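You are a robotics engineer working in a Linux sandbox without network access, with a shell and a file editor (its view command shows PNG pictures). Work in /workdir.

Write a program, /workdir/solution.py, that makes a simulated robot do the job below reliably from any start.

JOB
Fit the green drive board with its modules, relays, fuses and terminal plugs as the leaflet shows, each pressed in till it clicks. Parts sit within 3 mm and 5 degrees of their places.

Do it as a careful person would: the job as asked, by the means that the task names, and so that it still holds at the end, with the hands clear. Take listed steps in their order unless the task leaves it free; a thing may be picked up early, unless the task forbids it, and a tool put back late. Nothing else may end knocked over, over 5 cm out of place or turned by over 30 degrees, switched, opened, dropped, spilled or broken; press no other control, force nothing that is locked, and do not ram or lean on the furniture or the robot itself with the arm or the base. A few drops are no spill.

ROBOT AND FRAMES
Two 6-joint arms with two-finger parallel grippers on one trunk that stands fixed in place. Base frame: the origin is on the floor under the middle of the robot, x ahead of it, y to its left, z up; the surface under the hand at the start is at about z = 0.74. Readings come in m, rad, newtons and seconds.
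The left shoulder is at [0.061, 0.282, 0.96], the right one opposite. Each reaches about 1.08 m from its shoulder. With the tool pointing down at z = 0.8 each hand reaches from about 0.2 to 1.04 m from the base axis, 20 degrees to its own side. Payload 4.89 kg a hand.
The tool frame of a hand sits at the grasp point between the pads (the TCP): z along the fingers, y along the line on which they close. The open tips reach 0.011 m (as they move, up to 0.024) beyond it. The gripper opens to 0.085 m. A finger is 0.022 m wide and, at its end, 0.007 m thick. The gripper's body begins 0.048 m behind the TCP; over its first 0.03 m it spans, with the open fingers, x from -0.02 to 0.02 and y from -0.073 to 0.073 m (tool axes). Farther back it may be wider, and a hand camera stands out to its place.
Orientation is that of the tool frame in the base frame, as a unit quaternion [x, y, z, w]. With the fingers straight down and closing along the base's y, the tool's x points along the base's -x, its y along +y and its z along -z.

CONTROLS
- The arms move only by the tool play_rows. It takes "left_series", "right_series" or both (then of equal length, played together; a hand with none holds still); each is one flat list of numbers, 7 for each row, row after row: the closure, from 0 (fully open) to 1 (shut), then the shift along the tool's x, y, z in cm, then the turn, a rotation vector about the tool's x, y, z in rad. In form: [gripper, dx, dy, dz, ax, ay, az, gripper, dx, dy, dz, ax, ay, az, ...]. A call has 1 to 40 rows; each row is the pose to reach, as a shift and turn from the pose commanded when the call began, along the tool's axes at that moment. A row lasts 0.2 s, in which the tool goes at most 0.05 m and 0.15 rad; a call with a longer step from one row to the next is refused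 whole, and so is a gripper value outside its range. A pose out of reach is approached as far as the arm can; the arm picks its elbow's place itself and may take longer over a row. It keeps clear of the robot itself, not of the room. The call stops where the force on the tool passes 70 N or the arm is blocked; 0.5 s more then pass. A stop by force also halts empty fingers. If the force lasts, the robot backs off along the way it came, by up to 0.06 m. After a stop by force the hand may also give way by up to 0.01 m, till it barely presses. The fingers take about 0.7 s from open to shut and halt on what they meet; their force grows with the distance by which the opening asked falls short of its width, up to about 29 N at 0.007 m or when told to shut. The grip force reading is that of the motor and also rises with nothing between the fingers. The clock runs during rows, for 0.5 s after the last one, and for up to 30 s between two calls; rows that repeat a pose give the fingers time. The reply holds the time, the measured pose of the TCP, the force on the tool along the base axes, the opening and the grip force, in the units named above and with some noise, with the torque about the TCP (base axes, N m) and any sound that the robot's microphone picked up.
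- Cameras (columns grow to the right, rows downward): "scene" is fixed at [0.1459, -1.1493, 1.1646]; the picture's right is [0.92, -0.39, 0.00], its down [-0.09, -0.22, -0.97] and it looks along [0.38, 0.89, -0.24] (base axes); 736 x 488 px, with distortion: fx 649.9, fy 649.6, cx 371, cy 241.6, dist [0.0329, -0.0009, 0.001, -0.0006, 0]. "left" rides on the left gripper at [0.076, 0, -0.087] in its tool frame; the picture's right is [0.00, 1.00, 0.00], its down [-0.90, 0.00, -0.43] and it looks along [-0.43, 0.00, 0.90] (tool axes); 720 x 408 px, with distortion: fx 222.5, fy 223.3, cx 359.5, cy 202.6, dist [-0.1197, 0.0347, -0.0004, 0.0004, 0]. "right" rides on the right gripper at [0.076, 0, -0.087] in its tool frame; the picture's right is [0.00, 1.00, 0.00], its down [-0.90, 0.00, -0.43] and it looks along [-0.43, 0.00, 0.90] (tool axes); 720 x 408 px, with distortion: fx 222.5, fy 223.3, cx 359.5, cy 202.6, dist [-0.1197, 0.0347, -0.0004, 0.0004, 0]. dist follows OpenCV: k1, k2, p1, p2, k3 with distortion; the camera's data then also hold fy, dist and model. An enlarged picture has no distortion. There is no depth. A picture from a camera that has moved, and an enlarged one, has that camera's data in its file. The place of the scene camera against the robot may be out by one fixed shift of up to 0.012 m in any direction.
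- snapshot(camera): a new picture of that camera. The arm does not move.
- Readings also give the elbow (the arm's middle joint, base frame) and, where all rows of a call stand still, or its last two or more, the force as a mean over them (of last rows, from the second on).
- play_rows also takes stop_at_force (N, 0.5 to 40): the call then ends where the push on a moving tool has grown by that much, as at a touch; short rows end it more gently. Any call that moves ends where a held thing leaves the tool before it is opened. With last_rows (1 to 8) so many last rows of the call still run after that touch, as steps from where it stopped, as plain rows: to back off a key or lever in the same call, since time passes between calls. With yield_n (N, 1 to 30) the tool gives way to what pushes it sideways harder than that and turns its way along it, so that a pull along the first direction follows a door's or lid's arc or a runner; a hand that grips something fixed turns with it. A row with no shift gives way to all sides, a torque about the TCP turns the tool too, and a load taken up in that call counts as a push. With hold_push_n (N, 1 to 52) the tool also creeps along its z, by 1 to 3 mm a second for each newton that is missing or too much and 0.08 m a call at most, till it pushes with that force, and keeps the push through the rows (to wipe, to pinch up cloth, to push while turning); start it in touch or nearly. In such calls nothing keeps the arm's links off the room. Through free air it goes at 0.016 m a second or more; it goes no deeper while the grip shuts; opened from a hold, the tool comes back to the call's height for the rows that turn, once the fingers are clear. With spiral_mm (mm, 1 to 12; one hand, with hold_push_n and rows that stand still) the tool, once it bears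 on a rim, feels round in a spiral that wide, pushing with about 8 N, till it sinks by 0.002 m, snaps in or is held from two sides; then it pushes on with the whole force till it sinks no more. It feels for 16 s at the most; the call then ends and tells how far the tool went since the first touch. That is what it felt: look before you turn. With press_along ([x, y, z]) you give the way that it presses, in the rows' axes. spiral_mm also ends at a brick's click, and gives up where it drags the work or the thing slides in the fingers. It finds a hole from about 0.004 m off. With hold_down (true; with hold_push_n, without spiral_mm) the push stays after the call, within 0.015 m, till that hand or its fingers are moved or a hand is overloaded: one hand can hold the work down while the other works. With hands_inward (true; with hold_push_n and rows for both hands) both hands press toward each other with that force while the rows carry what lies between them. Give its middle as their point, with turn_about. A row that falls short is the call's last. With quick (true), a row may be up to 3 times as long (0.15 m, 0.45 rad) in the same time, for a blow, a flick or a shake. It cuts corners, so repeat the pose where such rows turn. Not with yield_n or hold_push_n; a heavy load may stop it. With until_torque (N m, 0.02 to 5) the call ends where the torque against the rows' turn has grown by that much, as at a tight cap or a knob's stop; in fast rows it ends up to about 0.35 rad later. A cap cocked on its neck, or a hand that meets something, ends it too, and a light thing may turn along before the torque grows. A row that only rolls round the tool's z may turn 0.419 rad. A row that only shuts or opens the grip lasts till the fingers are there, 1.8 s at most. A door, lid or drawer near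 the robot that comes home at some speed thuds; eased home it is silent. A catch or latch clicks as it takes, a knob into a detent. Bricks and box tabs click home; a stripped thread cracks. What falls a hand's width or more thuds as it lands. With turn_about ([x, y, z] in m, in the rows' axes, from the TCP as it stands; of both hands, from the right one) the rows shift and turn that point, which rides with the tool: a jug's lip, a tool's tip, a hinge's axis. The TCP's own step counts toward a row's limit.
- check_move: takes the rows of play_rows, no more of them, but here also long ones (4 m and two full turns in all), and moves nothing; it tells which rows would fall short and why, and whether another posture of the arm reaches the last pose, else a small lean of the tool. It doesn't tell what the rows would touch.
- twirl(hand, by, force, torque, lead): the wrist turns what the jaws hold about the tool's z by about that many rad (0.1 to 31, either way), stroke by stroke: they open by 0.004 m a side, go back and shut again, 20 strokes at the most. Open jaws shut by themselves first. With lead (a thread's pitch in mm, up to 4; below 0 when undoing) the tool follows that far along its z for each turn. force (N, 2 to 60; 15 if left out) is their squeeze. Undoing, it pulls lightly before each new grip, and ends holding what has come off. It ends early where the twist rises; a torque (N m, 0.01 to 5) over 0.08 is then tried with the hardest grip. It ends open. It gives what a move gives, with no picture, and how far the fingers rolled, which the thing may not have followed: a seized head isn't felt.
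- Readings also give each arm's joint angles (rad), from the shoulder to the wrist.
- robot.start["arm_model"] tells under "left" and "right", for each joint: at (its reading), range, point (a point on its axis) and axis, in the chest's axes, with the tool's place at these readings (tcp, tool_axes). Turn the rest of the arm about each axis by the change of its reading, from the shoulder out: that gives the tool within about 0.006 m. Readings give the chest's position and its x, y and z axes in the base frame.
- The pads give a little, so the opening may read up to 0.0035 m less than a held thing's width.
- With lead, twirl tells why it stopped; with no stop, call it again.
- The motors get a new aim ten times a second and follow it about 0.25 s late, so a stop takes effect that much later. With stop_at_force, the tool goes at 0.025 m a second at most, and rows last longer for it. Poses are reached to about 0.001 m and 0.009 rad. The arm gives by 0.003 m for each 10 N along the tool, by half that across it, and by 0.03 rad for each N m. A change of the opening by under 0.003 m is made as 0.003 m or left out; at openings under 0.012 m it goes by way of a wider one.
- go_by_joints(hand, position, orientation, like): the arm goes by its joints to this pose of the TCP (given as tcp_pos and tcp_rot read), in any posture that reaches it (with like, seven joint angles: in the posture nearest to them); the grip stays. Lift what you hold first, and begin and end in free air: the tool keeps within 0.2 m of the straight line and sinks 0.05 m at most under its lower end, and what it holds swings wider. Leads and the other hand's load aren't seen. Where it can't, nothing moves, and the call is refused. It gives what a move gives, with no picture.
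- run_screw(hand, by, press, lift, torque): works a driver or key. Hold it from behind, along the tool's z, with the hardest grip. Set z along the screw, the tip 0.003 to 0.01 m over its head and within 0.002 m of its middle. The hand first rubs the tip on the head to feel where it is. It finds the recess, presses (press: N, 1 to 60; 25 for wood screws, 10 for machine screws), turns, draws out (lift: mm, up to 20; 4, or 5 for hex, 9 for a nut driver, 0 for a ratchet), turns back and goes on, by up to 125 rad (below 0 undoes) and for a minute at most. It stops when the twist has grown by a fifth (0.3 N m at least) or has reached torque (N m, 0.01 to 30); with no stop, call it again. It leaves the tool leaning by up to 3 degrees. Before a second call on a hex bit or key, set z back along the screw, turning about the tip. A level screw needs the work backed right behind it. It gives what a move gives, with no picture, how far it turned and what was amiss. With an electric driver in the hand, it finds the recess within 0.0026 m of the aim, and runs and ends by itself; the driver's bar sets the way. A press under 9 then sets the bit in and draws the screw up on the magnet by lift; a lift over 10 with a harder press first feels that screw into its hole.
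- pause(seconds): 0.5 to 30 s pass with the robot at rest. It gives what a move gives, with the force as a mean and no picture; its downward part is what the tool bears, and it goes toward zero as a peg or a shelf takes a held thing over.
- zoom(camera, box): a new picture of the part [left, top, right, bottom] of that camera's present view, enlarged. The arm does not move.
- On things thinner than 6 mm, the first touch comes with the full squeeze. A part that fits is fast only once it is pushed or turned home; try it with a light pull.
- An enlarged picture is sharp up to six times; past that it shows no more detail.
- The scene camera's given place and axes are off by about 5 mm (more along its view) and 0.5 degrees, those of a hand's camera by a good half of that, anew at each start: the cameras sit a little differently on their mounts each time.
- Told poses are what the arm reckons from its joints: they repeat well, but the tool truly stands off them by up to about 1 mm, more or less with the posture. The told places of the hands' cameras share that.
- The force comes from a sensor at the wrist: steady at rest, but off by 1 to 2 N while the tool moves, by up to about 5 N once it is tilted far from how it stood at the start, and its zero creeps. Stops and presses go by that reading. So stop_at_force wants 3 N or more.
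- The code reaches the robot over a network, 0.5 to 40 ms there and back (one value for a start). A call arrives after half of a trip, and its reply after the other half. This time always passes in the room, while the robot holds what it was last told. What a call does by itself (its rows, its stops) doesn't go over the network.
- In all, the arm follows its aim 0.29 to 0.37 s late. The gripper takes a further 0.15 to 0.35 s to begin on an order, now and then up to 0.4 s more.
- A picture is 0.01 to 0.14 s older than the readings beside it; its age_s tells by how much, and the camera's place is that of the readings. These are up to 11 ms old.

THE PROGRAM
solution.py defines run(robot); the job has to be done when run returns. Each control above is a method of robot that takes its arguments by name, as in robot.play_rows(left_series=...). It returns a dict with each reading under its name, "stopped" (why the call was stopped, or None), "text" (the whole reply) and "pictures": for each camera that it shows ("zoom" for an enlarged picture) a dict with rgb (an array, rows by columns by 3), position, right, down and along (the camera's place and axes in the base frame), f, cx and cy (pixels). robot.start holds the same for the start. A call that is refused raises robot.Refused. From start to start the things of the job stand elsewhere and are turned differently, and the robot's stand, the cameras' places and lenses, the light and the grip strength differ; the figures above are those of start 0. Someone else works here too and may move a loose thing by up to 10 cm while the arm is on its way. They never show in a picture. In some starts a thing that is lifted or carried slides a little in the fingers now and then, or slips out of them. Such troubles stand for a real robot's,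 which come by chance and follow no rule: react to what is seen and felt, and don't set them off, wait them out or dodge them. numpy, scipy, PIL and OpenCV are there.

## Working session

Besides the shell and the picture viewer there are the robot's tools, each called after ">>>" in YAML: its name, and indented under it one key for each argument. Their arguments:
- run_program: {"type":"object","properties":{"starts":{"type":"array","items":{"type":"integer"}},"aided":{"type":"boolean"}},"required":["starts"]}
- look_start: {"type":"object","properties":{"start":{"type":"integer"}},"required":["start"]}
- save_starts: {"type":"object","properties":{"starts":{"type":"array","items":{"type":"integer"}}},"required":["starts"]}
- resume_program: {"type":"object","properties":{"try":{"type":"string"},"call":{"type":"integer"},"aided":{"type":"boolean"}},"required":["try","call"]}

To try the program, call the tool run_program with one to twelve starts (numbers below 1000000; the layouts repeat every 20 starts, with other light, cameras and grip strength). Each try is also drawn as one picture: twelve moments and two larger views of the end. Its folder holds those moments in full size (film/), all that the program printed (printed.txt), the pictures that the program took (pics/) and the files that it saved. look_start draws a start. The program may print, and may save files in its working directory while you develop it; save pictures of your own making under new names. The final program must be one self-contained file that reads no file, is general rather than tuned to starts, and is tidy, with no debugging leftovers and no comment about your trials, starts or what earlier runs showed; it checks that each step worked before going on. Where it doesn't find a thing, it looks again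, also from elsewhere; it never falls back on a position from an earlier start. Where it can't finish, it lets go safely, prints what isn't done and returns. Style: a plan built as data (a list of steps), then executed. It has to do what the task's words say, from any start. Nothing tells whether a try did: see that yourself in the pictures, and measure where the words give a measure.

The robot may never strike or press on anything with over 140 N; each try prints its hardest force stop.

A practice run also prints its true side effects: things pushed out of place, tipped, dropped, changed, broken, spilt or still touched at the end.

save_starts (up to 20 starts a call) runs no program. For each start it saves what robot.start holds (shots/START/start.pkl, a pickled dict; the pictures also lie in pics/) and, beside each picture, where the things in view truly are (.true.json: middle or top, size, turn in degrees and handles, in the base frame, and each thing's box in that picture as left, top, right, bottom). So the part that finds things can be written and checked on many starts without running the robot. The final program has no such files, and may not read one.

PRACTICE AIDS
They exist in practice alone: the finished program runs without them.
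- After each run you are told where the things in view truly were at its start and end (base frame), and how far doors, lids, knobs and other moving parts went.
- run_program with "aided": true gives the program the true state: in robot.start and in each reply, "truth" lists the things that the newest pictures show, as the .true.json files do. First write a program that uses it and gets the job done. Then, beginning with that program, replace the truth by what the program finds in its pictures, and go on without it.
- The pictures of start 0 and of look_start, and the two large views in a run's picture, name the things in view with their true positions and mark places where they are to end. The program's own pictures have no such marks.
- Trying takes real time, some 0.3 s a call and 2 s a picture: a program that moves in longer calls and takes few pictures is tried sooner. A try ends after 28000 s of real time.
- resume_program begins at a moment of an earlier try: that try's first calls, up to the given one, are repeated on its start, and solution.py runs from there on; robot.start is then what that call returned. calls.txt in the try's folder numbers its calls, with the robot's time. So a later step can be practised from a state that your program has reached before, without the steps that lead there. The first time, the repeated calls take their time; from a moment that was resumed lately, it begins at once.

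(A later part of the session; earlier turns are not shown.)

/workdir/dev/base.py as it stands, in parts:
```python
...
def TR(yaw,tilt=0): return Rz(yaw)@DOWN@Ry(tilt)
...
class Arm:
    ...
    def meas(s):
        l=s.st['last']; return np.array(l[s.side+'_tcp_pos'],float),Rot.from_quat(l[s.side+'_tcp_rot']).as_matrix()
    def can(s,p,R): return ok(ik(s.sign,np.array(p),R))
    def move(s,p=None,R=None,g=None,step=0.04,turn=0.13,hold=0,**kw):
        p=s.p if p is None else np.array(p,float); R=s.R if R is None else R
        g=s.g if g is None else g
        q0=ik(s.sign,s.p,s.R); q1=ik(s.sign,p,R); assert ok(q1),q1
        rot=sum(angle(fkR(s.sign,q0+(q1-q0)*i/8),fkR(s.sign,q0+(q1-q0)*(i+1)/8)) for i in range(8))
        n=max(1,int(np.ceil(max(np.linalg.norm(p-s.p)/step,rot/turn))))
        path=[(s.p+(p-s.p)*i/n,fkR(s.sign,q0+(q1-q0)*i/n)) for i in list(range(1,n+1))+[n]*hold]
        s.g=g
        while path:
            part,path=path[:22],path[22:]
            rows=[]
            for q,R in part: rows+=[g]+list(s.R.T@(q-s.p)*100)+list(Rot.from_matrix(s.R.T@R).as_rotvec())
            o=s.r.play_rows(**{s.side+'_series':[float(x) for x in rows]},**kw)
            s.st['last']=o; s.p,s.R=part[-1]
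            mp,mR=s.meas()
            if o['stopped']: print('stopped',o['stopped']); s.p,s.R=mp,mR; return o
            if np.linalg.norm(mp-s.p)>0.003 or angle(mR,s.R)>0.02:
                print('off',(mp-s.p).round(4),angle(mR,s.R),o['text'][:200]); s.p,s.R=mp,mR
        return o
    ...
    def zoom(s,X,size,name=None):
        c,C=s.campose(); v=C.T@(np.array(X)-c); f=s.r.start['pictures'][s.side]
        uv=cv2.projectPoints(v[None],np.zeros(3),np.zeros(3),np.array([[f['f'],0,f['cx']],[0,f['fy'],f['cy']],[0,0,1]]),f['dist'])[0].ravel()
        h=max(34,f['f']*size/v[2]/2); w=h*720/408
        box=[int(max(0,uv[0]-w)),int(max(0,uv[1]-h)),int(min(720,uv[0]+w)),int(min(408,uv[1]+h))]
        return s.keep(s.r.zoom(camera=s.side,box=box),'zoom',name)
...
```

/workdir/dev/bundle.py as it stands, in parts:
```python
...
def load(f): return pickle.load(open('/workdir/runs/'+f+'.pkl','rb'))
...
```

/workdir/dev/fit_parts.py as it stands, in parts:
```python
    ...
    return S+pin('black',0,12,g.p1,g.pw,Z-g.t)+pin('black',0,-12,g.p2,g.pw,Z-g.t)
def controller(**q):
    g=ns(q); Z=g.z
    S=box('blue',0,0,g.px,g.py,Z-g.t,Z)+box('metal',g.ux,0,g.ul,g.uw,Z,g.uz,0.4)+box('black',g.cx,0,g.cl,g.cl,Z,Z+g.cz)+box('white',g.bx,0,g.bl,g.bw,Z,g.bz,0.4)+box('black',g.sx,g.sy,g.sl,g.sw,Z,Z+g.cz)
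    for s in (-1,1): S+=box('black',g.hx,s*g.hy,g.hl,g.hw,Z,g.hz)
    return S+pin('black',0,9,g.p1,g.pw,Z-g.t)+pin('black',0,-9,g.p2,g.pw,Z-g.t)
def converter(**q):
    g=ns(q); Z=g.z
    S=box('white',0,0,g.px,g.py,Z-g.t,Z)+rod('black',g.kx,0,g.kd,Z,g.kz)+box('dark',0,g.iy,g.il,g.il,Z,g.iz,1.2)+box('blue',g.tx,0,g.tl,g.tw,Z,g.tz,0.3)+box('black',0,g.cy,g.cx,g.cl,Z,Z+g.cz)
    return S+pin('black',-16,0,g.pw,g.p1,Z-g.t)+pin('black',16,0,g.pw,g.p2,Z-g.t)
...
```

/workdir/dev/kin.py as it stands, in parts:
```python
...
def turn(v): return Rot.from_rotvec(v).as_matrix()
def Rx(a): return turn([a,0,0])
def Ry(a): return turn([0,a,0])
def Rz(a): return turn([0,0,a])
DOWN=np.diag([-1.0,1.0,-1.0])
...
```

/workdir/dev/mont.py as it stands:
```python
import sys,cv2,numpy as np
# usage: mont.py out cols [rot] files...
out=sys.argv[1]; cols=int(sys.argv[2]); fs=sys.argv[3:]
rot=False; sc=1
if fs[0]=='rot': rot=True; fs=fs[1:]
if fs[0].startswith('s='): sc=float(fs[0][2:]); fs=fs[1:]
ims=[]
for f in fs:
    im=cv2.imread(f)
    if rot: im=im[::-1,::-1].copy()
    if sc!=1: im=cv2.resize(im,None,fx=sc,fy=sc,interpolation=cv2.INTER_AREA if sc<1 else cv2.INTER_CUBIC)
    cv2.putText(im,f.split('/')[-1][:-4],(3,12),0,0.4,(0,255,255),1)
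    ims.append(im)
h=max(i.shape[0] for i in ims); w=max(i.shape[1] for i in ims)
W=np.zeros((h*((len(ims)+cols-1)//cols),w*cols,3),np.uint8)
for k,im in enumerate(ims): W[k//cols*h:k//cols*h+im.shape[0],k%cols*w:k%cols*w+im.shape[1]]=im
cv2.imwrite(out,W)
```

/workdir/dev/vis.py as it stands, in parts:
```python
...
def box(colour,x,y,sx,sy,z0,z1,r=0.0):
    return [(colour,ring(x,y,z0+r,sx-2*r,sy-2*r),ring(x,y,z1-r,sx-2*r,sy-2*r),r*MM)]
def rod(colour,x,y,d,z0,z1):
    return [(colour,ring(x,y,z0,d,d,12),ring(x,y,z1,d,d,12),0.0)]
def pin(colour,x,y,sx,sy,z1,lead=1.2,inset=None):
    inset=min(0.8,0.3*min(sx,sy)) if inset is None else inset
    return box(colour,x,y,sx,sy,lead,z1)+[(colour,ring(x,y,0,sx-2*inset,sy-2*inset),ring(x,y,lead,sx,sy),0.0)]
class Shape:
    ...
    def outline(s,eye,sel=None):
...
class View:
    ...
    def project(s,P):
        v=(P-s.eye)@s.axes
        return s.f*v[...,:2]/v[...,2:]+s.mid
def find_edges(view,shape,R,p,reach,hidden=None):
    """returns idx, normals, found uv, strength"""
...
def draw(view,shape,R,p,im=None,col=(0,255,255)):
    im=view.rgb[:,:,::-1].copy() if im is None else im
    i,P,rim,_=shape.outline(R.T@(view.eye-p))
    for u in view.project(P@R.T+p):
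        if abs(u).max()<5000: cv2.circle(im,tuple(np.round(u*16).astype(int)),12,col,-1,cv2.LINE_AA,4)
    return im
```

View /tmp/a.png

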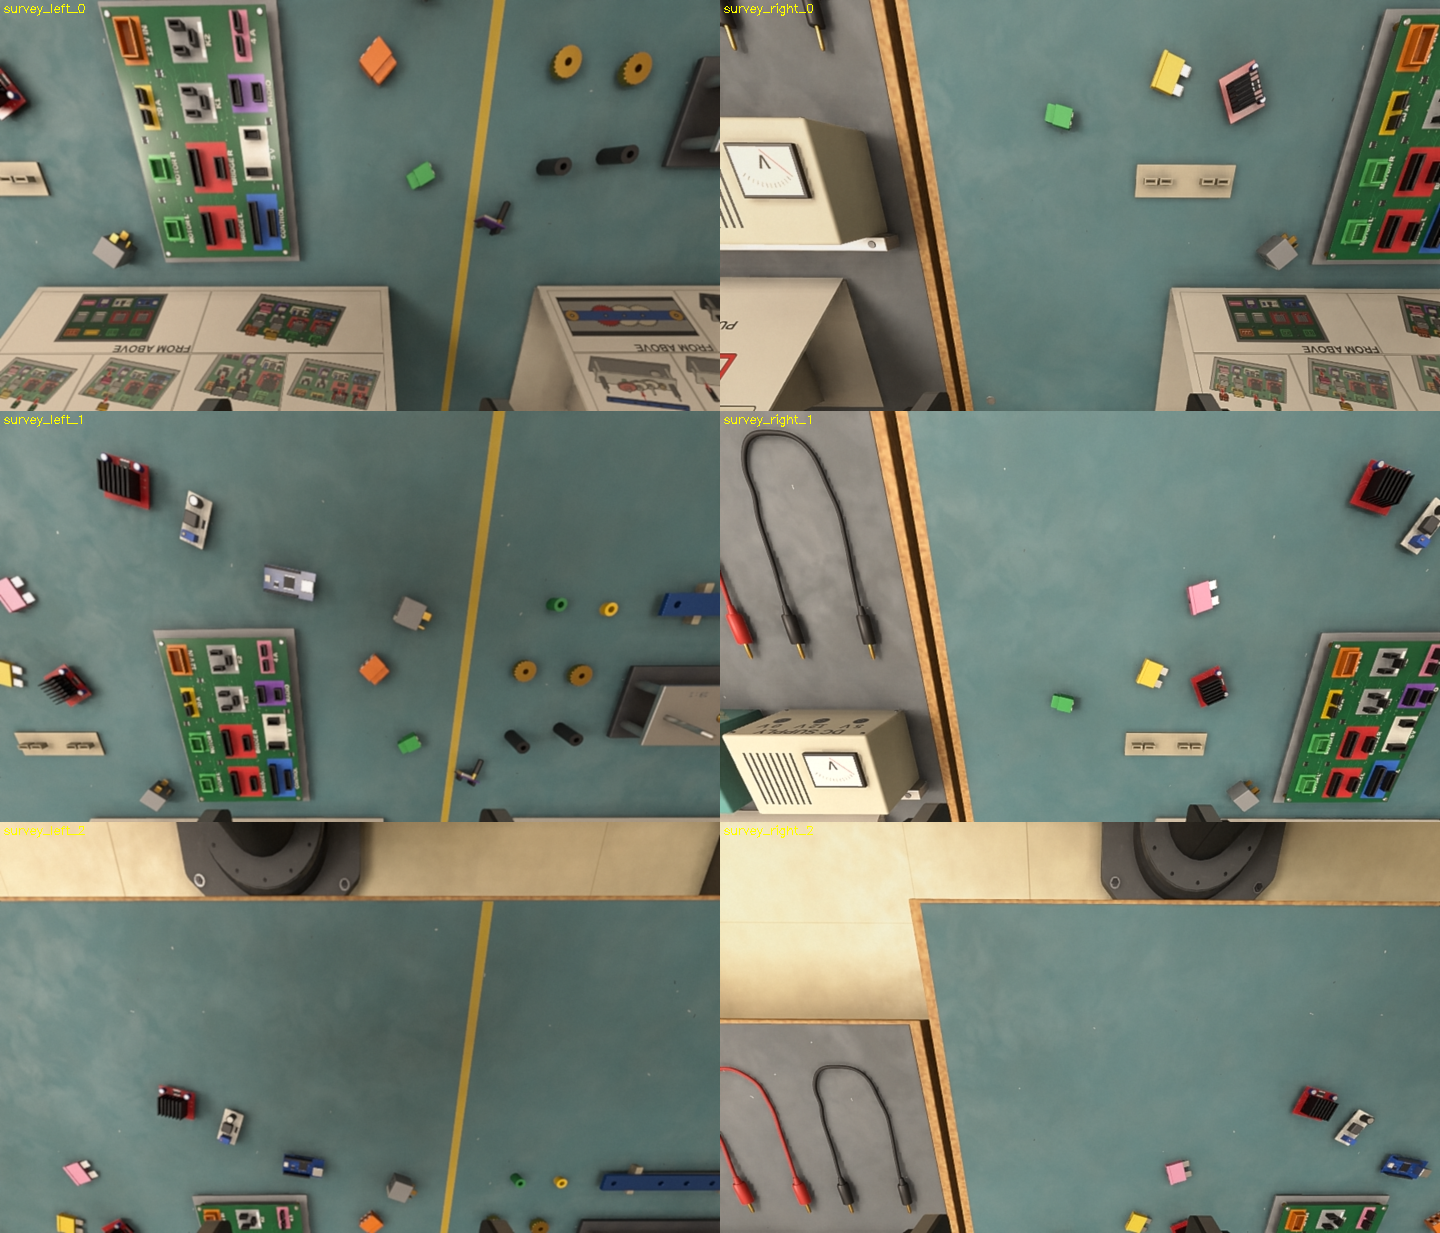

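View /tmp/b.png

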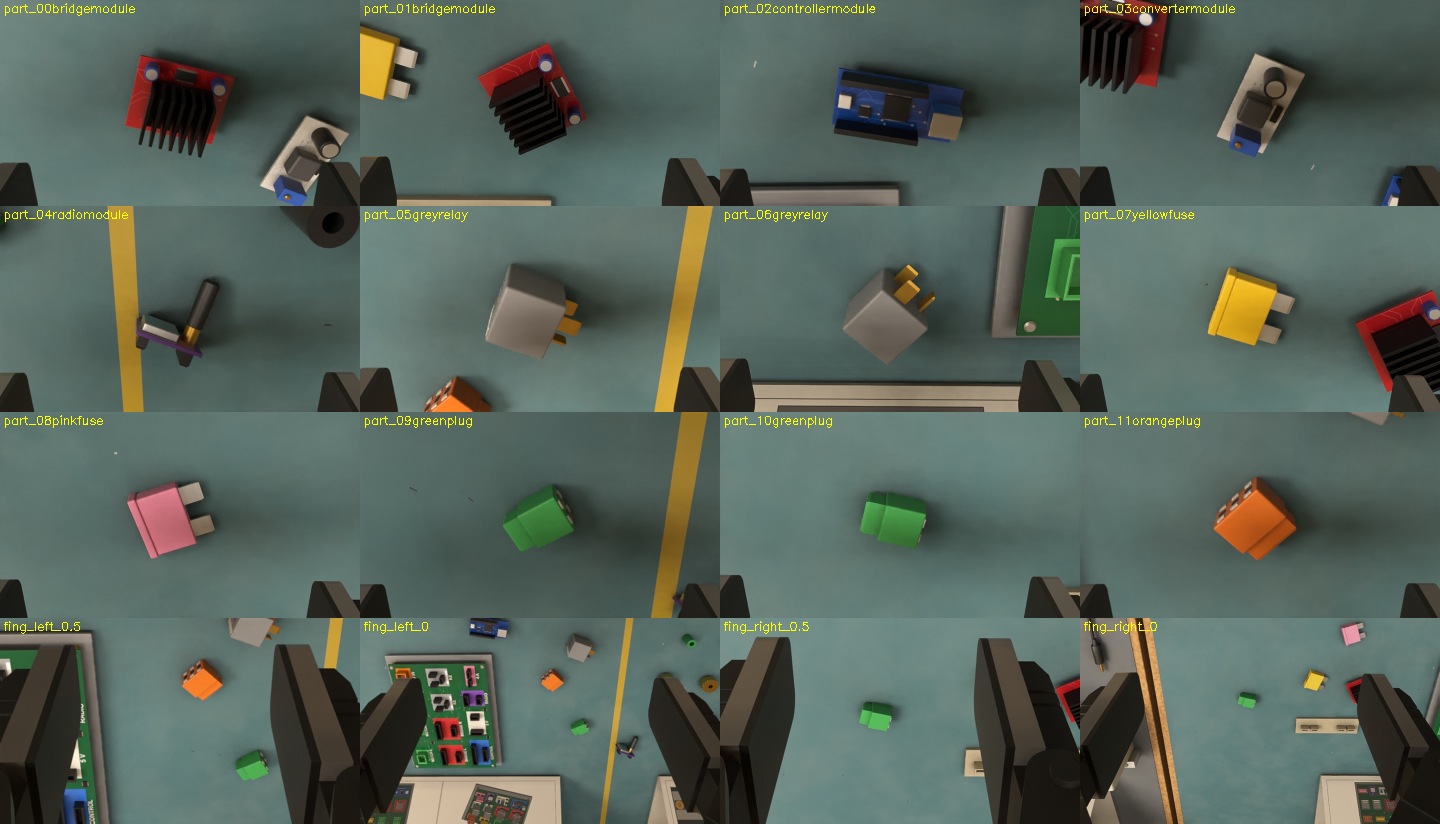

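```bash
cd /workdir/dev; cat > models.py <<'E'
from vis import *
def bridge():
    S=box('red',0,0,40,34,7,8.6)+box('black',0,2,26,22,8.6,27)+box('black',0,-13,9,4,8.6,10.1)
    for s in (-1,1): S+=rod('blue',s*14,-13,6,8.6,15.3)
    return S+pin('black',0,12,30,4.4,7)+pin('black',0,-12,16,4.4,7)
def controller():
    S=box('blue',0,0,52,26,7,8.6)+box('metal',-20,0,12,11,8.6,19,0.4)+box('black',0,0,11,11,8.6,10)+box('white',21.5,0,5,6,8.6,11.6,0.4)+box('black',13,4,5,4,8.6,10)
    for s in (-1,1): S+=box('black',6.5,s*11,35,2.6,8.6,17)
    return S+pin('black',0,9,40,4.4,7)+pin('black',0,-9,24,4.4,7)
def converter():
    S=box('white',0,0,42,22,7,8.6)+rod('black',-15,0,9,8.6,21)+box('dark',0,-2,12,12,8.6,16.5,1.2)+box('blue',14.5,0,7,12,8.6,19,0.3)+box('black',0,8,8,3,8.6,10.1)
    return S+pin('black',-16,0,4.4,16,7)+pin('black',16,0,4.4,10,7)
def radio():
    S=box('purple',0,0,24,28,7,8.6)+box('metal',0,-4.5,18,15,8.6,12,0.4)+rod('brass',0,9,6.5,8.6,15.5)+rod('black',0,9,8,15.5,35.6)
    return S+pin('black',0,9.5,16,4.4,7)+pin('black',0,-9.5,10,4.4,7)
def relay():
    S=box('grey',0,0,26,26,9,34,1.3)+box('white',0,-9.5,22,4,33.9,34.15)+pin('brass',0,-8,6.4,1.2,9)
    for s in (-1,1): S+=pin('brass',s*8.5,4,1.2,6.4,9)
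    return S
def fuse(c):
    S=box(c,0,0,28,7.8,9,27.7,0.6)+box(c,0,0,29.2,8.8,27.2,30.6,0.6)
    for s in (-1,1): S+=pin('metal',s*8,0,8,1.2,9)
    return S
def plug(c,w): return box(c,0,0,w,15,8,25,0.8)+pin(c,0,0,w-2.4,10,8)
def stand():
    S=box('beige',0,0,104,32,0,3.6)
    for a in (-1,1):
        for s in (-1,1): S+=box('beige',a*30+s*8,0,12.9,6,3.6,14)
    return S
Z=17.6
def board():
    S=box('grey',0,0,228,156,0,5.6)+box('pcb',0,0,212,140,Z-1.6,Z)
    def patch(c,x,y,sx,sy): return box(c,x,y,sx,sy,Z-0.2,Z+0.02)
    for x in (-75,-17):
        S+=patch('green',x,50,25,21)+box('green',x,50,19,14.2,Z,Z+9)
        S+=patch('red',x,2,45,39)+box('black',x,14,34,8.3,Z,Z+7.2)+box('black',x,-10,20,8.3,Z,Z+7.2)
    S+=patch('orange',83,50,33,21)+box('orange',83,50,26.5,14.2,Z,Z+9)
    for c,x,y in (('yellow',34,50),('pink',85,-46)):
        S+=patch(c,x,y,35,15)
        for s in (-1,1): S+=box('black',x+s*8,y,12,5.2,Z,Z+9.2)
    for x in (37,83):
        S+=patch('grey',x,2,31,31)+box('black',x,-6,10.4,5.2,Z,Z+9.3)
        for s in (-1,1): S+=box('black',x+s*8.5,6,5.2,10.4,Z,Z+9.3)
    S+=patch('blue',-70,-46,57,31)+box('black',-70,-37,44,8.3,Z,Z+7.2)+box('black',-70,-55,28,8.3,Z,Z+7.2)
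    S+=patch('white',-5,-46,47,27)+box('black',-21,-46,8.3,20,Z,Z+7.2)+box('black',11,-46,8.3,14,Z,Z+7.2)
    return S+patch('purple',44,-46,29,33)+box('black',44,-36.5,20,8.3,Z,Z+7.2)+box('black',44,-55.5,14,8.3,Z,Z+7.2)
SH=dict(bridge=Shape(bridge()),controller=Shape(controller()),converter=Shape(converter()),radio=Shape(radio()),relay=Shape(relay()),
  yellow=Shape(fuse('yellow')),pink=Shape(fuse('pink')),green=Shape(plug('green',17.2)),orange=Shape(plug('orange',24.8)),stand=Shape(stand()),board=Shape(board(),2))
d=np.radians
REST=dict(relay=Ry(-np.pi/2),yellow=Rx(d(88)),pink=Rx(d(88)),green=Rx(d(90)),orange=Rx(d(90)),radio=Ry(d(107))@Rz(np.pi))
HGT=dict(bridge=27,controller=19,converter=21,radio=37,relay=34,yellow=30.6,pink=30.6,green=25,orange=25,stand=14,board=28)
def kind_of(name):
    for k in ('bridge','controller','converter','radio','relay','stand'):
        if k in name: return k
    if name=='drive board': return 'board'
    if name.endswith('fuse') or name.endswith('terminal plug'): return name.split()[0]
def true_pose(t):
    k=kind_of(t['name']); R=Rz(d(t['yaw']))@(REST.get(k,np.eye(3)) if t['tilt']>30 else np.eye(3))
    p=np.array(t['centre'])-R@[0,0,HGT[k]*5e-4]; p[2]+=0.74-(SH[k].corners@R.T+p)[:,2].min()
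    return k,R,p
def refine(v,sh,R,p,sig,reaches=(10,8,6,4,3,2.5,2)):
    tot=np.zeros(6); pr=1/np.array(sig)**2
    for reach in reaches:
        i,n,uv,wt,off=find_edges(v,sh,R,p,reach)
        W=sh.outline(R.T@(v.eye-p),i)@R.T+p
        f=lambda W:((v.project(W)-uv)*n).sum(1)
        r=f(W); J=np.stack([(f((W-p)@turn(e[3:]).T+p+e[:3])-r)/1e-6 for e in np.eye(6)*1e-6],1)
        w=wt/(1+(r/(0.25*reach))**2)**2
        dd=-np.linalg.solve(J.T@(J*w[:,None])+np.diag(pr),J.T@(w*r)+pr*tot); tot+=dd
        R=turn(dd[3:])@R; p=p+dd[:3]
    return R,p,float(w.mean())
FLAT=[1e-2,1e-2,1e-6,1e-6,1e-6,0.1]
E
python3 fit_parts.py 2>&1 | grep -v median; python3 -c "
import pickle
s=pickle.load(open('/workdir/shots/8/start.pkl','rb'))
print(s['text'][:1500])
for t in s.get('truth',[]): print(t)
"; cat /workdir/runs/005_start8/printed.txt | head -30
```

```text
bridge
t=1.41 px=39.82 py=33.85 hy=1.99 hx=25.83 hl=21.80 hz=26.97 cy=-12.91 cx=8.90 cl=4.01 cz=1.42 kx=13.95 ky=-12.91 kd=6.10 kz=15.23 p1=29.81(±0.84) p2=16.21(±0.16) pw=2.77
  pose [0.4241  0.27798 0.73891] [-5.378e+01  2.000e-02  9.000e-02] lowest 0.73889
  pose [ 0.50908 -0.18999  0.73918] [-39.32  -0.06   0.07] lowest 0.73916
controller
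t=0.12 px=51.89 py=25.90 ux=-20.02 ul=11.92 uw=10.86 uz=18.87 cx=0.01 cl=10.93 cz=1.39 bx=21.49 bl=4.93 bw=5.96 bz=11.58 sx=13.02 sy=4.01 sl=4.90 sw=3.98 hx=6.50 hy=11.00 hl=34.87 hw=2.57 hz=17.00 p1=40.01(±0.12) p2=24.04(±0.11) pw=4.20
  pose [0.61676 0.22563 0.73867] [-9.004e+01  1.100e-01 -1.000e-02] lowest 0.73863
converter
t=0.01 px=42.03 py=22.02 kx=-15.03 kd=8.93 kz=20.95 iy=-2.00 il=11.88 iz=16.43 tx=14.51 tl=6.88 tw=11.95 tz=18.99 cy=7.98 cx=7.88 cl=3.03 cz=1.45 p1=14.24(±0.21) p2=9.71(±0.59) pw=0.94
  pose [ 0.58818 -0.29199  0.7386 ] [-14.08  -0.08   0.04] lowest 0.73857
radio
z=8.46 t=1.33 px=25.42 py=27.93 sy=-4.47 sl=17.99(±0.13) sw=15.10 sz=11.99 ay=8.92 bd=6.38 bz=14.94 ad=7.83 az=35.47 pd=9.48 p1=15.93 p2=9.99 pw=4.42 lead=1.24 inset=0.69
  pose [0.50378 0.06279 0.75325] [ 48.31 -73.73 179.78] lowest 0.73867
relay
w=25.98 w2=25.97 z=9.01 h=34.01 r=1.26 sy=-9.46 sl=22.15(±0.11) sw=4.10 k2y=-7.99 kl=6.47 kw=1.26 k1x=8.48 k1y=4.00
  pose [0.55107 0.1468  0.75169] [-136.31  -89.91   50.04] lowest 0.73995
  pose [0.4215  0.03872 0.75167] [-145.62  -89.94   68.18] lowest 0.73993
fuse
w=27.97 t=7.69 z=9.03 m=27.16 h=30.61 w2=29.14 t2=8.69 r=0.55 fd=7.99 kl=8.11 kw=1.24
  pose [ 0.42202 -0.04718  0.7424 ] [1.4151e+02 3.0000e-02 8.8320e+01] lowest 0.73939
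  pose [ 0.50069 -0.03931  0.74246] [-1.98e+01 -4.00e-02  8.85e+01] lowest 0.73939
green
w=17.19 t=15.08 z=7.97 h=24.99 r=0.83 nx=14.83 ny=10.06 lead=1.21 inset=0.75
  pose [0.64539 0.18033 0.7464 ] [ 1.542e+01 -9.000e-02  9.013e+01] lowest 0.73962
  pose [ 0.43123 -0.16846  0.74643] [ 6.981e+01 -9.000e-02  9.005e+01] lowest 0.73968
orange
w=24.78 t=15.13(±0.09) z=8.05 h=25.11 r=0.80(±0.08) nx=22.44 ny=10.19 lead=1.25 inset=0.96
  pose [0.46507 0.18744 0.74625] [21.6  -0.14 90.07] lowest 0.73943
stand
px=103.85 py=31.80 d=29.97 fd=8.00 fx=12.88 fy=6.05 h=13.23
  pose [ 0.65993 -0.21501  0.73931] [-8.99e+01  6.00e-02  1.10e-01] lowest 0.73923
time: 0.0
left_tcp_pos: [0.579, 0.3362, 1.0559]
left_tcp_rot: [0.0, 1.0, 0.001, -0.001]
left_force: [0.0, 0.0, 0.0]
left_moment: [0.0, 0.0, 0.0]
left_gripper_width: 0.0852
left_gripper_force: 0.0
left_joint angles: [-0.096, 0.063, 0.0, 1.73, 1.791, 1.573, -0.096]
left_elbow: [0.087, 0.416, 1.384]
right_tcp_pos: [0.6684, -0.2214, 1.0307]
right_tcp_rot: [0.0, 1.0, 0.0, 0.0]
right_force: [0.0, 0.0, 0.0]
right_moment: [0.0, 0.0, 0.0]
right_gripper_width: 0.0852
right_gripper_force: 0.1
right_joint angles: [0.105, 0.346, 0.0, 1.45, 1.796, 1.571, 0.103]
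right_elbow: [0.2019, -0.398, 1.3599]
chest position: [-0.0, 0.0, 0.96]
chest axes: [[1.0, 0.0, 0.0], [0.0, 1.0, 0.0], [0.0, 0.0, 1.0]]
0 0.0852 0.1
0.3 0.0592 0.0
0.5 0.0424 0.0
0.7 0.0252 0.0
0.85 0.0132 0.0
1 0.0 32.1
0 0.0852 0.0
(array([0.54973571, 0.31520799, 1.05450176]), array([[ 9.99998999e-01, -1.10285373e-03,  8.85927372e-04],
       [ 6.13353905e-04, -2.26311518e-01, -9.74054783e-01],
       [ 1.27473552e-03,  9.74054352e-01, -2.26310615e-01]]))
real 238.31268739700317
```

```bash
cd /workdir; cat > dev/ex.py <<'E'
from base import *
from models import *
D8=np.array([0.00051,-0.00123,-0.00088,-0.00029,-0.00433,-0.00557]); D8[:3]+=CAM_R.T@[0,0,-0.0013]
def tip(w): return 0.011+np.sqrt(0.0575**2-(w/2-0.00565)**2)-0.044
def G(w): return float(np.clip(1-w/0.0852,0,1))
def say(tag,o,side='right'):
    extra=[l for l in o['text'].split('\n') if not l.startswith(('left_','right_','time','chest','truth'))]
    print(tag,'t',o['time'],'p',o[side+'_tcp_pos'],'F',o[side+'_force'],'M',o[side+'_moment'],'w',o[side+'_gripper_width'],o[side+'_gripper_force'],'|',o['stopped'],'|',' '.join(extra)[:400])
def raw(A,rows,**kw):
    o=A.r.play_rows(**{A.side+'_series':[float(x) for r in rows for x in r]},**kw); A.st['last']=o; A.p,A.R=A.meas(); return o
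def look(A,kind,R,p,sig,size=0.07,name=None,D=D8,reaches=(10,8,6,4,3,2.5,2)):
    pic=A.zoom(p+R@[0,0,HGT[kind]*5e-4],size,name); v=View(pic,D)
    R,p,s=refine(v,SH[kind],R,p,sig,reaches)
    if name: cv2.imwrite(name+'_fit.png',draw(v,SH[kind],R,p))
    return R,p,s
def eul(R): return Rot.from_matrix(R).as_euler('ZYX',degrees=True).round(1)
PLACE=dict(controller=[(-70,-46)],converter=[(-5,-46)],radio=[(44,-46)],bridge=[(-75,2),(-17,2)],relay=[(37,2),(83,2)],pink=[(85,-46)],yellow=[(34,50)],orange=[(83,50)],green=[(-75,50),(-17,50)])
E
cat > solution.py <<'E'
import sys; sys.path.insert(0,'/workdir/dev')
from ex import *
def run(robot):
    st={'last':robot.start}
    L=Arm(robot,'left',st); A=Arm(robot,'right',st)
    T=[true_pose(t) for t in robot.start['truth'] if kind_of(t['name'])]
    L.move([0.40,0.6,1.08],TR(0))
    _,BR,Bp=[t for t in T if t[0]=='board'][0]
    for kind,w,sel,place in (('converter',0.022,lambda t:1,0),('bridge',0.034,lambda t:t[2][1]<0,1)):
        _,R,p=[t for t in T if t[0]==kind and sel(t)][0]
        Rg=DOWN; pg=np.array([0,0,0.004+tip(w)])
        A.move(p+R@pg+[0,0,0.10],R@Rg,g=G(w+0.03))
        A.move(p+R@pg+[0,0,0.045],hold=1)
        R,p,s=look(A,kind,R,p,FLAT,name=kind+'_hover'); print(kind,p,eul(R),s)
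        say('down',A.move(p+R@pg,R@Rg,step=0.015,hold=1))
        say('shut',A.move(g=1,hold=0))
        say('lift',A.move(A.p+[0,0,0.07]))
        tp,tR=A.meas(); R2,p2,s=look(A,kind,tR@Rg.T,tp-tR@Rg.T@pg,[1e-3]*3+[0.03]*3,name=kind+'_hand')
        print('in hand',(R2.T@(tp-p2)-pg).round(5)*1e3,Rot.from_matrix(R2.T@tR@Rg.T).as_rotvec().round(3),s)
        off=np.r_[PLACE[kind][place],Z]*1e-3
        A.move(Bp+BR@(off+pg)+[0,0,0.06],BR@Rg)
        A.move(Bp+BR@(off+pg)+[0,0,0.025],hold=2)
        v=View(A.zoom(Bp+BR@off,0.16,kind+'_board'),D8); BR,Bp,s=refine(v,SH['board'],BR,Bp,FLAT,(6,4,3,2)); print('board',Bp,eul(BR),s)
        cv2.imwrite(kind+'_board_fit.png',draw(v,SH['board'],BR,Bp))
        say('hover',A.move(Bp+BR@(off+pg)+[0,0,0.011],BR@Rg,hold=2))
        for k in range(13):
            say(f'step{k}',A.move(A.p-[0,0,0.001],hold=2))
            if st['last']['right_force'][2]>30: break
        A.zoom(Bp+BR@off,0.07,kind+'_in')
        say('press',raw(A,[[1,0,0,0,0,0,0]]*8,hold_push_n=35))
        say('open',A.move(g=G(w+0.012)))
        A.move(A.p+[0,0,0.04],hold=1)
        R,p,s=look(A,kind,BR,Bp+BR@off,[1e-3,1e-3,2e-3,.03,.03,.03],name=kind+'_after'); print('seated',(BR.T@(p-Bp)-off).round(5)*1e3,eul(BR.T@R),s)
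        A.move(A.p+[0,0,0.06])
E
```

```text
(no output)
```

>>> run_program:
  starts: [8]
  aided: true

```text
start 8: the program ran to its end; ended at 73 s after 61 calls; force stops 0; side effects: none; picture: runs/007_start8/film.png
truly, at the start (base frame, m): drive board middle [0.66, -0.005, 0.754], turned -98.0 degrees; bridge module middle [0.424, 0.278, 0.753], turned -54.0 degrees; bridge module middle [0.509, -0.19, 0.753], turned -39.0 degrees; controller module middle [0.617, 0.226, 0.749], turned -90.0 degrees; converter module middle [0.588, -0.292, 0.75], turned -14.0 degrees; radio module middle [0.516, 0.076, 0.749], turned 48.0 degrees; grey relay middle [0.55, 0.164, 0.753], turned -86.0 degrees; grey relay middle [0.418, 0.055, 0.753], turned -78.0 degrees; yellow fuse middle [0.432, -0.035, 0.744], turned 141.0 degrees; pink fuse middle [0.496, -0.054, 0.744], turned -20.0 degrees; green terminal plug middle [0.649, 0.168, 0.747], turned 15.0 degrees; green terminal plug middle [0.443, -0.173, 0.747], turned 70.0 degrees; orange terminal plug middle [0.47, 0.176, 0.747], turned 21.0 degrees; fuse stand middle [0.66, -0.215, 0.747], turned -90.0 degrees; black post sleeve middle [0.65, 0.365, 0.759], turned -90.0 degrees; brass thumb nut middle [0.565, 0.36, 0.747], turned -90.0 degrees
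truly, at the end (base frame, m): drive board middle [0.66, -0.005, 0.754], turned -98.0 degrees; bridge module middle [0.424, 0.278, 0.753], turned -54.0 degrees; bridge module middle [0.664, 0.011, 0.772], turned -98.0 degrees; controller module middle [0.617, 0.226, 0.749], turned -90.0 degrees; converter module middle [0.615, 0.006, 0.769], turned -98.0 degrees; radio module middle [0.516, 0.076, 0.749], turned 48.0 degrees; grey relay middle [0.55, 0.164, 0.753], turned -86.0 degrees; grey relay middle [0.418, 0.055, 0.753], turned -78.0 degrees; yellow fuse middle [0.432, -0.035, 0.744], turned 141.0 degrees; pink fuse middle [0.496, -0.054, 0.744], turned -20.0 degrees; green terminal plug middle [0.649, 0.168, 0.747], turned 15.0 degrees; green terminal plug middle [0.443, -0.173, 0.747], turned 70.0 degrees; orange terminal plug middle [0.47, 0.176, 0.747], turned 21.0 degrees; leaflet middle [0.874, -0.005, 0.873], turned -90.0 degrees; fuse stand middle [0.66, -0.215, 0.747], turned -90.0 degrees; blue bearing bridge middle [0.495, 0.595, 0.755], turned -90.0 degrees
01 0.0004 0.003 ] 0.0034448432502784975 time: 57.8
left_tcp_pos: [0.4002, 0.5998, 1.08]
left_tcp_rot: [0.0, 1.0, 0.0, -0.001]
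left_force: [-0.2, 0.4, 0.4]
left_mean force: [-0.28, 0.39, 0.31]
left_moment: [-0.05, -0.01, 0.01]
left_gripper_w
step5 t 57.8 p [0.6643, 0.0117, 0.793] F [-0.6, -0.5, 5.0] M [0.03, -0.04, 0.02] w 0.034 42.8 | None | right joints allow a turn about the tool's z of: [0.873, -5.061]
step6 t 59.0 p [0.6642, 0.0117, 0.7929] F [2.0, 0.6, 6.5] M [0.04, -0.02, 0.01] w 0.034 42.8 | None | right joints allow a turn about the tool's z of: [0.873, -5.061]
step7 t 60.2 p [0.6646, 0.0122, 0.7923] F [-0.7, -0.6, 8.2] M [0.01, 0.05, 0.02] w 0.034 42.6 | None | right joints allow a turn about the tool's z of: [0.873, -5.061]
step8 t 61.5 p [0.6646, 0.0123, 0.7922] F [1.3, 0.1, 10.8] M [0.01, 0.05, 0.0] w 0.034 42.7 | None | right joints allow a turn about the tool's z of: [0.873, -5.061]
step9 t 62.7 p [0.6646, 0.0124, 0.7919] F [0.7, -0.1, 12.7] M [0.01, 0.01, 0.0] w 0.034 42.5 | None | right joints allow a turn about the tool's z of: [0.873, -5.061]
step10 t 63.9 p [0.6644, 0.0121, 0.7907] F [0.0, 1.8, 12.8] M [0.08, 0.03, 0.04] w 0.034 42.6 | None | right joints allow a turn about the tool's z of: [0.873, -5.061]
off [0.0001 0.0005 0.0037] 0.004474253822293794 time: 65.2
left_tcp_pos: [0.4, 0.5998, 1.08]
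left_tcp_rot: [0.0, 1.0, 0.0, -0.001]
left_force: [0.0, 0.2, 0.3]
left_mean force: [-0.28, 0.36, 0.31]
left_moment: [-0.03, 0.02, 0.01]
left_gripper_width:
step11 t 65.2 p [0.6644, 0.0122, 0.7907] F [-0.8, 2.0, 13.0] M [0.05, -0.04, 0.03] w 0.034 43.1 | None | right joints allow a turn about the tool's z of: [0.873, -5.061]
step12 t 66.4 p [0.6644, 0.0122, 0.7903] F [-0.7, 1.5, 15.3] M [0.06, 0.03, 0.03] w 0.034 42.2 | None | right joints allow a turn about the tool's z of: [0.873, -5.061]
press t 68.7 p [0.6646, 0.0122, 0.7869] F [-6.1, -2.0, 35.4] M [-0.01, 0.25, 0.03] w 0.034 42.6 | None | right joints allow a turn about the tool's z of: [0.873, -5.061] heard: snap
open t 70.7 p [0.6645, 0.0122, 0.7869] F [-0.1, -0.3, 1.7] M [0.05, -0.02, 0.01] w 0.0456 0.1 | None | right joints allow a turn about the tool's z of: [0.873, -5.061]
off [-0.0011 -0.0004 -0.0165] 1.5869111189159464e-16 time: 72.0
left_tcp_pos: [0.4003, 0.5996, 1.08]
left_tcp_rot: [0.0, 1.0, 0.0, -0.001]
left_force: [0.1, 0.3, 0.7]
left_moment: [-0.05, 0.04, 0.01]
left_gripper_width: 0.0852
left_gripper_force: 0.0
le
seated [ 0.55 -0.12 -0.78] [-0.1 -0.1 -0.4] 0.3316425060568419
```

```bash
cd /workdir/runs/007_start8; grep -v '^left_' printed.txt | sed "s/right joints allow a turn about the tool's z of//" | cut -c1-170; python3 ../../dev/mont.py /tmp/a.png 3 s=0.66 converter_hover_fit.png converter_hand_fit.png converter_board_fit.png converter_in.png converter_after.png bridge_hand_fit.png bridge_board_fit.png bridge_in.png bridge_after_fit.png
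```

```text
converter [ 0.58794526 -0.29197596  0.74      ] [-14.1  -0.   -0. ] 0.6182717561361748
down t 6.8 p [0.5882, -0.2919, 0.7681] F [0.5, -0.2, 0.2] M [0.02, 0.07, 0.01] w 0.0524 0.1 | None | : [2.793, -3.142]
shut t 8.3 p [0.5882, -0.2919, 0.7681] F [0.1, -0.1, 0.5] M [0.01, 0.01, 0.01] w 0.022 42.7 | None | : [2.793, -3.142]
lift t 9.3 p [0.5883, -0.292, 0.8387] F [0.3, -0.4, 0.3] M [0.06, 0.03, -0.01] w 0.022 42.8 | None | : [2.793, -3.142]
in hand [ 0.17 -0.02 -0.35] [-0.001  0.003 -0.005] 0.492946636038087
board [ 0.65969106 -0.00510218  0.73999997] [-98.   0.  -0.] 0.33120957533613316
hover t 15.1 p [0.6149, 0.006, 0.7968] F [0.0, -0.8, 0.7] M [0.12, -0.01, 0.01] w 0.022 42.6 | None | : [0.873, -5.236]
step0 t 16.3 p [0.6149, 0.0062, 0.7956] F [0.6, -0.7, 0.9] M [0.1, 0.08, 0.01] w 0.022 42.8 | None | : [0.873, -5.236]
step1 t 17.5 p [0.6149, 0.0063, 0.7949] F [0.6, 0.0, 1.0] M [0.08, 0.05, 0.01] w 0.022 42.5 | None | : [0.873, -5.236]
step2 t 18.8 p [0.6148, 0.0065, 0.7942] F [0.5, -0.2, 1.8] M [0.03, 0.05, 0.01] w 0.022 42.7 | None | : [0.873, -5.236]
step3 t 20.0 p [0.6149, 0.0065, 0.7938] F [0.6, -0.2, 3.0] M [0.02, 0.08, 0.01] w 0.022 42.9 | None | : [0.873, -5.236]
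step4 t 21.2 p [0.6151, 0.0064, 0.7932] F [0.4, -0.3, 4.2] M [0.01, 0.08, 0.01] w 0.022 42.5 | None | : [0.873, -5.236]
step5 t 22.4 p [0.6151, 0.0064, 0.7929] F [0.0, -0.3, 5.4] M [0.0, 0.06, 0.02] w 0.022 42.8 | None | : [0.873, -5.236]
step6 t 23.7 p [0.6152, 0.0063, 0.7925] F [-0.4, -0.9, 7.1] M [0.03, 0.07, 0.01] w 0.022 42.9 | None | : [0.873, -5.236]
off [0.0004 0.     0.0035] 0.006293435707950986 time: 24.9
step7 t 24.9 p [0.6152, 0.0063, 0.7924] F [-0.3, -0.8, 7.7] M [-0.02, 0.13, 0.02] w 0.022 43.2 | None | : [0.873, -5.236]
step8 t 26.1 p [0.6153, 0.0062, 0.7922] F [-0.6, -1.0, 9.8] M [-0.03, 0.16, 0.02] w 0.022 42.7 | None | : [0.873, -5.236]
step9 t 27.4 p [0.6153, 0.0063, 0.7921] F [-1.7, -1.4, 12.1] M [-0.07, 0.14, 0.0] w 0.022 42.9 | None | : [0.873, -5.236]
step10 t 28.6 p [0.6153, 0.0063, 0.792] F [-2.3, -1.9, 14.6] M [-0.05, 0.18, -0.04] w 0.022 43.1 | None | : [0.873, -5.236]
step11 t 29.8 p [0.6152, 0.0062, 0.7907] F [-2.7, -2.0, 13.6] M [-0.01, 0.08, -0.02] w 0.022 42.9 | None | : [0.873, -5.236]
off [ 0.     -0.0001  0.0032] 0.0028212477307631365 time: 31.1
step12 t 31.1 p [0.6152, 0.0062, 0.7906] F [-2.4, -2.0, 14.2] M [0.0, 0.12, -0.03] w 0.022 43.0 | None | : [0.873, -5.236]
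press t 33.3 p [0.6153, 0.0063, 0.7868] F [-7.2, -4.7, 33.7] M [-0.16, 0.29, -0.01] w 0.022 42.3 | None | : [0.873, -5.236] heard: snap
open t 35.2 p [0.6152, 0.0062, 0.7868] F [0.1, 0.1, 1.2] M [-0.02, 0.01, 0.01] w 0.0336 0.0 | None | : [0.873, -5.236]
off [-0.0001 -0.0002 -0.0162] 0.002828180612390629 time: 36.4
l
seated [0.91 0.36 0.35] [ 0.1 -1.4 -0.3] 0.4243754650236771
bridge [ 0.50899366 -0.18981122  0.73999999] [-39.4   0.    0. ] 0.48126604049699606
down t 42.9 p [0.5081, -0.1897, 0.7678] F [-0.3, -0.1, 0.8] M [0.03, -0.05, 0.01] w 0.0636 0.2 | None | : [2.094, -3.84]
shut t 44.4 p [0.5081, -0.1897, 0.7679] F [-0.8, 0.0, 1.0] M [0.04, -0.09, 0.01] w 0.034 42.9 | None | : [2.094, -3.84]
lift t 45.4 p [0.5082, -0.1896, 0.8377] F [0.0, -0.2, -0.5] M [0.02, -0.01, 0.0] w 0.034 42.9 | None | : [2.094, -3.84]
in hand [-0.9   0.2   0.41] [-0.006 -0.001 -0.002] 0.36844032197027443
board [ 0.65983958 -0.00523466  0.73999997] [-98.   0.  -0.] 0.3818012331048064
hover t 50.3 p [0.6639, 0.0116, 0.7966] F [0.3, -0.5, 0.6] M [0.07, 0.03, 0.0] w 0.034 42.8 | None | : [0.873, -5.061]
step0 t 51.6 p [0.6642, 0.0118, 0.7954] F [-0.1, -0.1, 0.2] M [0.01, -0.03, 0.01] w 0.034 42.9 | None | : [0.873, -5.061]
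step1 t 52.8 p [0.6644, 0.0118, 0.7947] F [1.8, -0.3, 1.4] M [0.01, -0.03, 0.01] w 0.034 43.3 | None | : [0.873, -5.061]
step2 t 54.0 p [0.6644, 0.0117, 0.794] F [1.0, -0.9, 2.3] M [0.07, -0.01, 0.01] w 0.034 42.7 | None | : [0.873, -5.061]
step3 t 55.3 p [0.6644, 0.0117, 0.7937] F [0.4, -0.2, 3.0] M [0.04, 0.0, 0.01] w 0.034 42.9 | None | : [0.873, -5.061]
step4 t 56.5 p [0.6643, 0.0117, 0.7932] F [0.1, -0.3, 4.1] M [-0.01, 0.02, 0.0] w 0.034 43.3 | None | : [0.873, -5.061]
off [0.0001 0.0004 0.003 ] 0.0034448432502784975 time: 57.8
step5 t 57.8 p [0.6643, 0.0117, 0.793] F [-0.6, -0.5, 5.0] M [0.03, -0.04, 0.02] w 0.034 42.8 | None | : [0.873, -5.061]
step6 t 59.0 p [0.6642, 0.0117, 0.7929] F [2.0, 0.6, 6.5] M [0.04, -0.02, 0.01] w 0.034 42.8 | None | : [0.873, -5.061]
step7 t 60.2 p [0.6646, 0.0122, 0.7923] F [-0.7, -0.6, 8.2] M [0.01, 0.05, 0.02] w 0.034 42.6 | None | : [0.873, -5.061]
step8 t 61.5 p [0.6646, 0.0123, 0.7922] F [1.3, 0.1, 10.8] M [0.01, 0.05, 0.0] w 0.034 42.7 | None | : [0.873, -5.061]
step9 t 62.7 p [0.6646, 0.0124, 0.7919] F [0.7, -0.1, 12.7] M [0.01, 0.01, 0.0] w 0.034 42.5 | None | : [0.873, -5.061]
step10 t 63.9 p [0.6644, 0.0121, 0.7907] F [0.0, 1.8, 12.8] M [0.08, 0.03, 0.04] w 0.034 42.6 | None | : [0.873, -5.061]
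off [0.0001 0.0005 0.0037] 0.004474253822293794 time: 65.2
step11 t 65.2 p [0.6644, 0.0122, 0.7907] F [-0.8, 2.0, 13.0] M [0.05, -0.04, 0.03] w 0.034 43.1 | None | : [0.873, -5.061]
step12 t 66.4 p [0.6644, 0.0122, 0.7903] F [-0.7, 1.5, 15.3] M [0.06, 0.03, 0.03] w 0.034 42.2 | None | : [0.873, -5.061]
press t 68.7 p [0.6646, 0.0122, 0.7869] F [-6.1, -2.0, 35.4] M [-0.01, 0.25, 0.03] w 0.034 42.6 | None | : [0.873, -5.061] heard: snap
open t 70.7 p [0.6645, 0.0122, 0.7869] F [-0.1, -0.3, 1.7] M [0.05, -0.02, 0.01] w 0.0456 0.1 | None | : [0.873, -5.061]
off [-0.0011 -0.0004 -0.0165] 1.5869111189159464e-16 time: 72.0
le
seated [ 0.55 -0.12 -0.78] [-0.1 -0.1 -0.4] 0.3316425060568419
```

View /tmp/a.png

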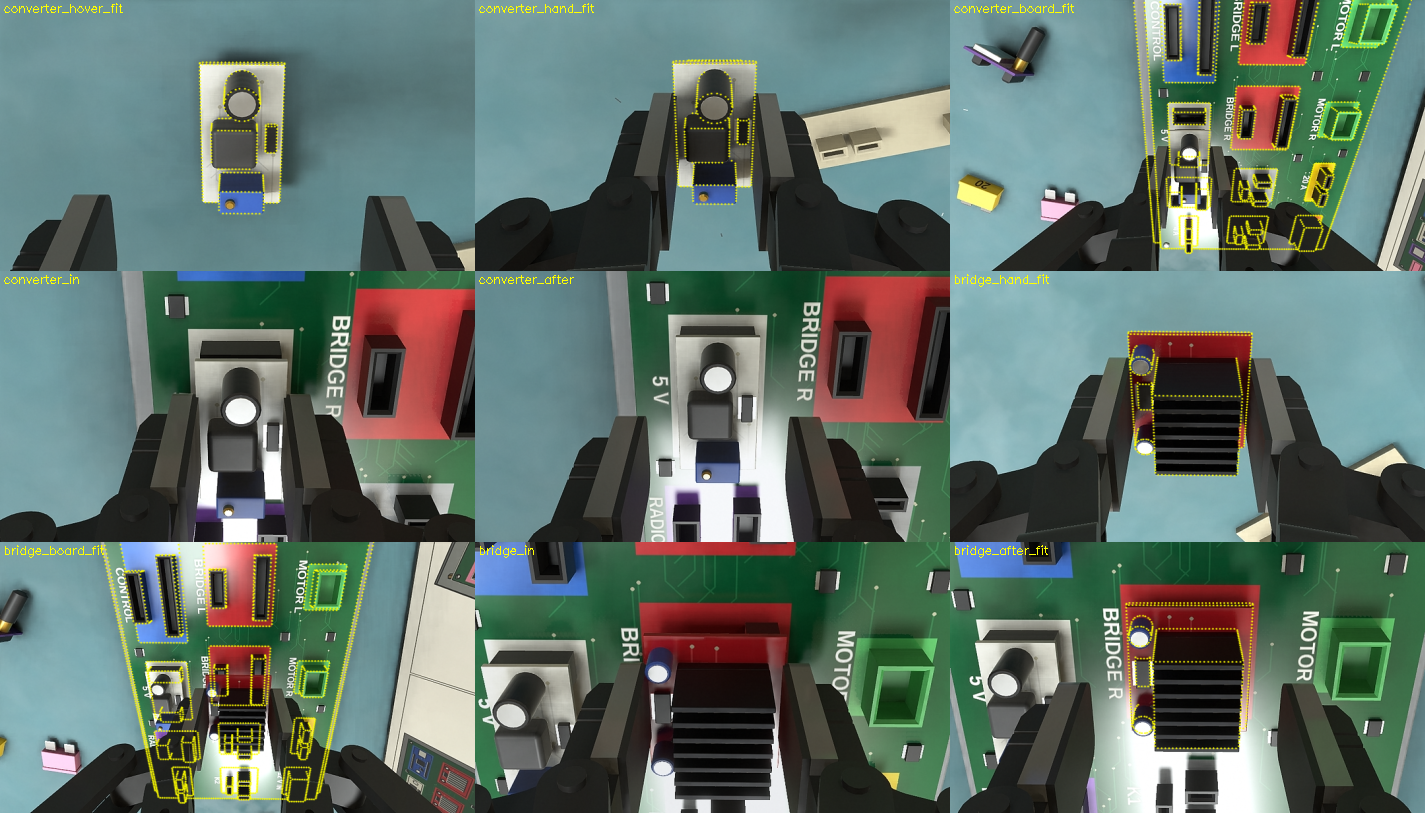

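```bash
cd /workdir/runs/007_start8; sed -n 22,34p calls.txt | cut -c1-420
```

```text
22 27.4 s play_rows
23 28.6 s play_rows
24 29.8 s play_rows
25 31.1 s play_rows
26 31.1 s zoom
27 33.3 s play_rows
28 35.2 s play_rows
29 36.4 s play_rows
30 36.5 s zoom
31 37.5 s play_rows
32 40.0 s play_rows
33 41.2 s play_rows
34 41.2 s zoom
```

```bash
cd /workdir; sed -i 's/^Z=17.6/Z=18.5/; s/228,156,0,5.6/228,156,0,6.5/' dev/models.py; python3 - <<'E'
import re
s=open('/workdir/dev/ex.py').read()
s=s.replace("' '.join(extra)[:400]","' '.join(e for e in extra if 'joints allow' not in e)[:400]")
open('/workdir/dev/ex.py','w').write(s)
s=open('/workdir/dev/base.py').read()
s=s.replace(",o['text'][:200])",",[l for l in o['text'].split('\\n') if not l.startswith(('left_','right_','time','chest'))])")
open('/workdir/dev/base.py','w').write(s)
E
cat > solution.py <<'E'
import sys; sys.path.insert(0,'/workdir/dev')
from ex import *
def run(robot):
    st={'last':robot.start}
    robot.start['pictures']['right']=pickle.load(open('/workdir/shots/8/start.pkl','rb'))['pictures']['right']
    A=Arm(robot,'right',st)
    A.move([0.45,-0.33,0.86],TR(0),g=G(0.028))
    for tilt in (0,30,50,60,70,-35,-45,-55):
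        R=TR(0,d(tilt)); p=np.array([0.47 if tilt>0 else 0.6,-0.33,0.84])
        if not A.can(p-[0,0,0.08],R): print('cannot',tilt); continue
        A.move(p,R); A.move(p-[0,0,0.05],hold=2)
        o=A.move(p-[0,0,0.095],step=0.002,stop_at_force=4)
        say(f'tilt {tilt}',o)
        t=abs(d(tilt)); print('   height',o['right_tcp_pos'][2]-0.74,'sharp corner',tip(0.028)*np.cos(t)+0.011*np.sin(t))
        A.move(p,R)
E
```

```text
(no output)
```

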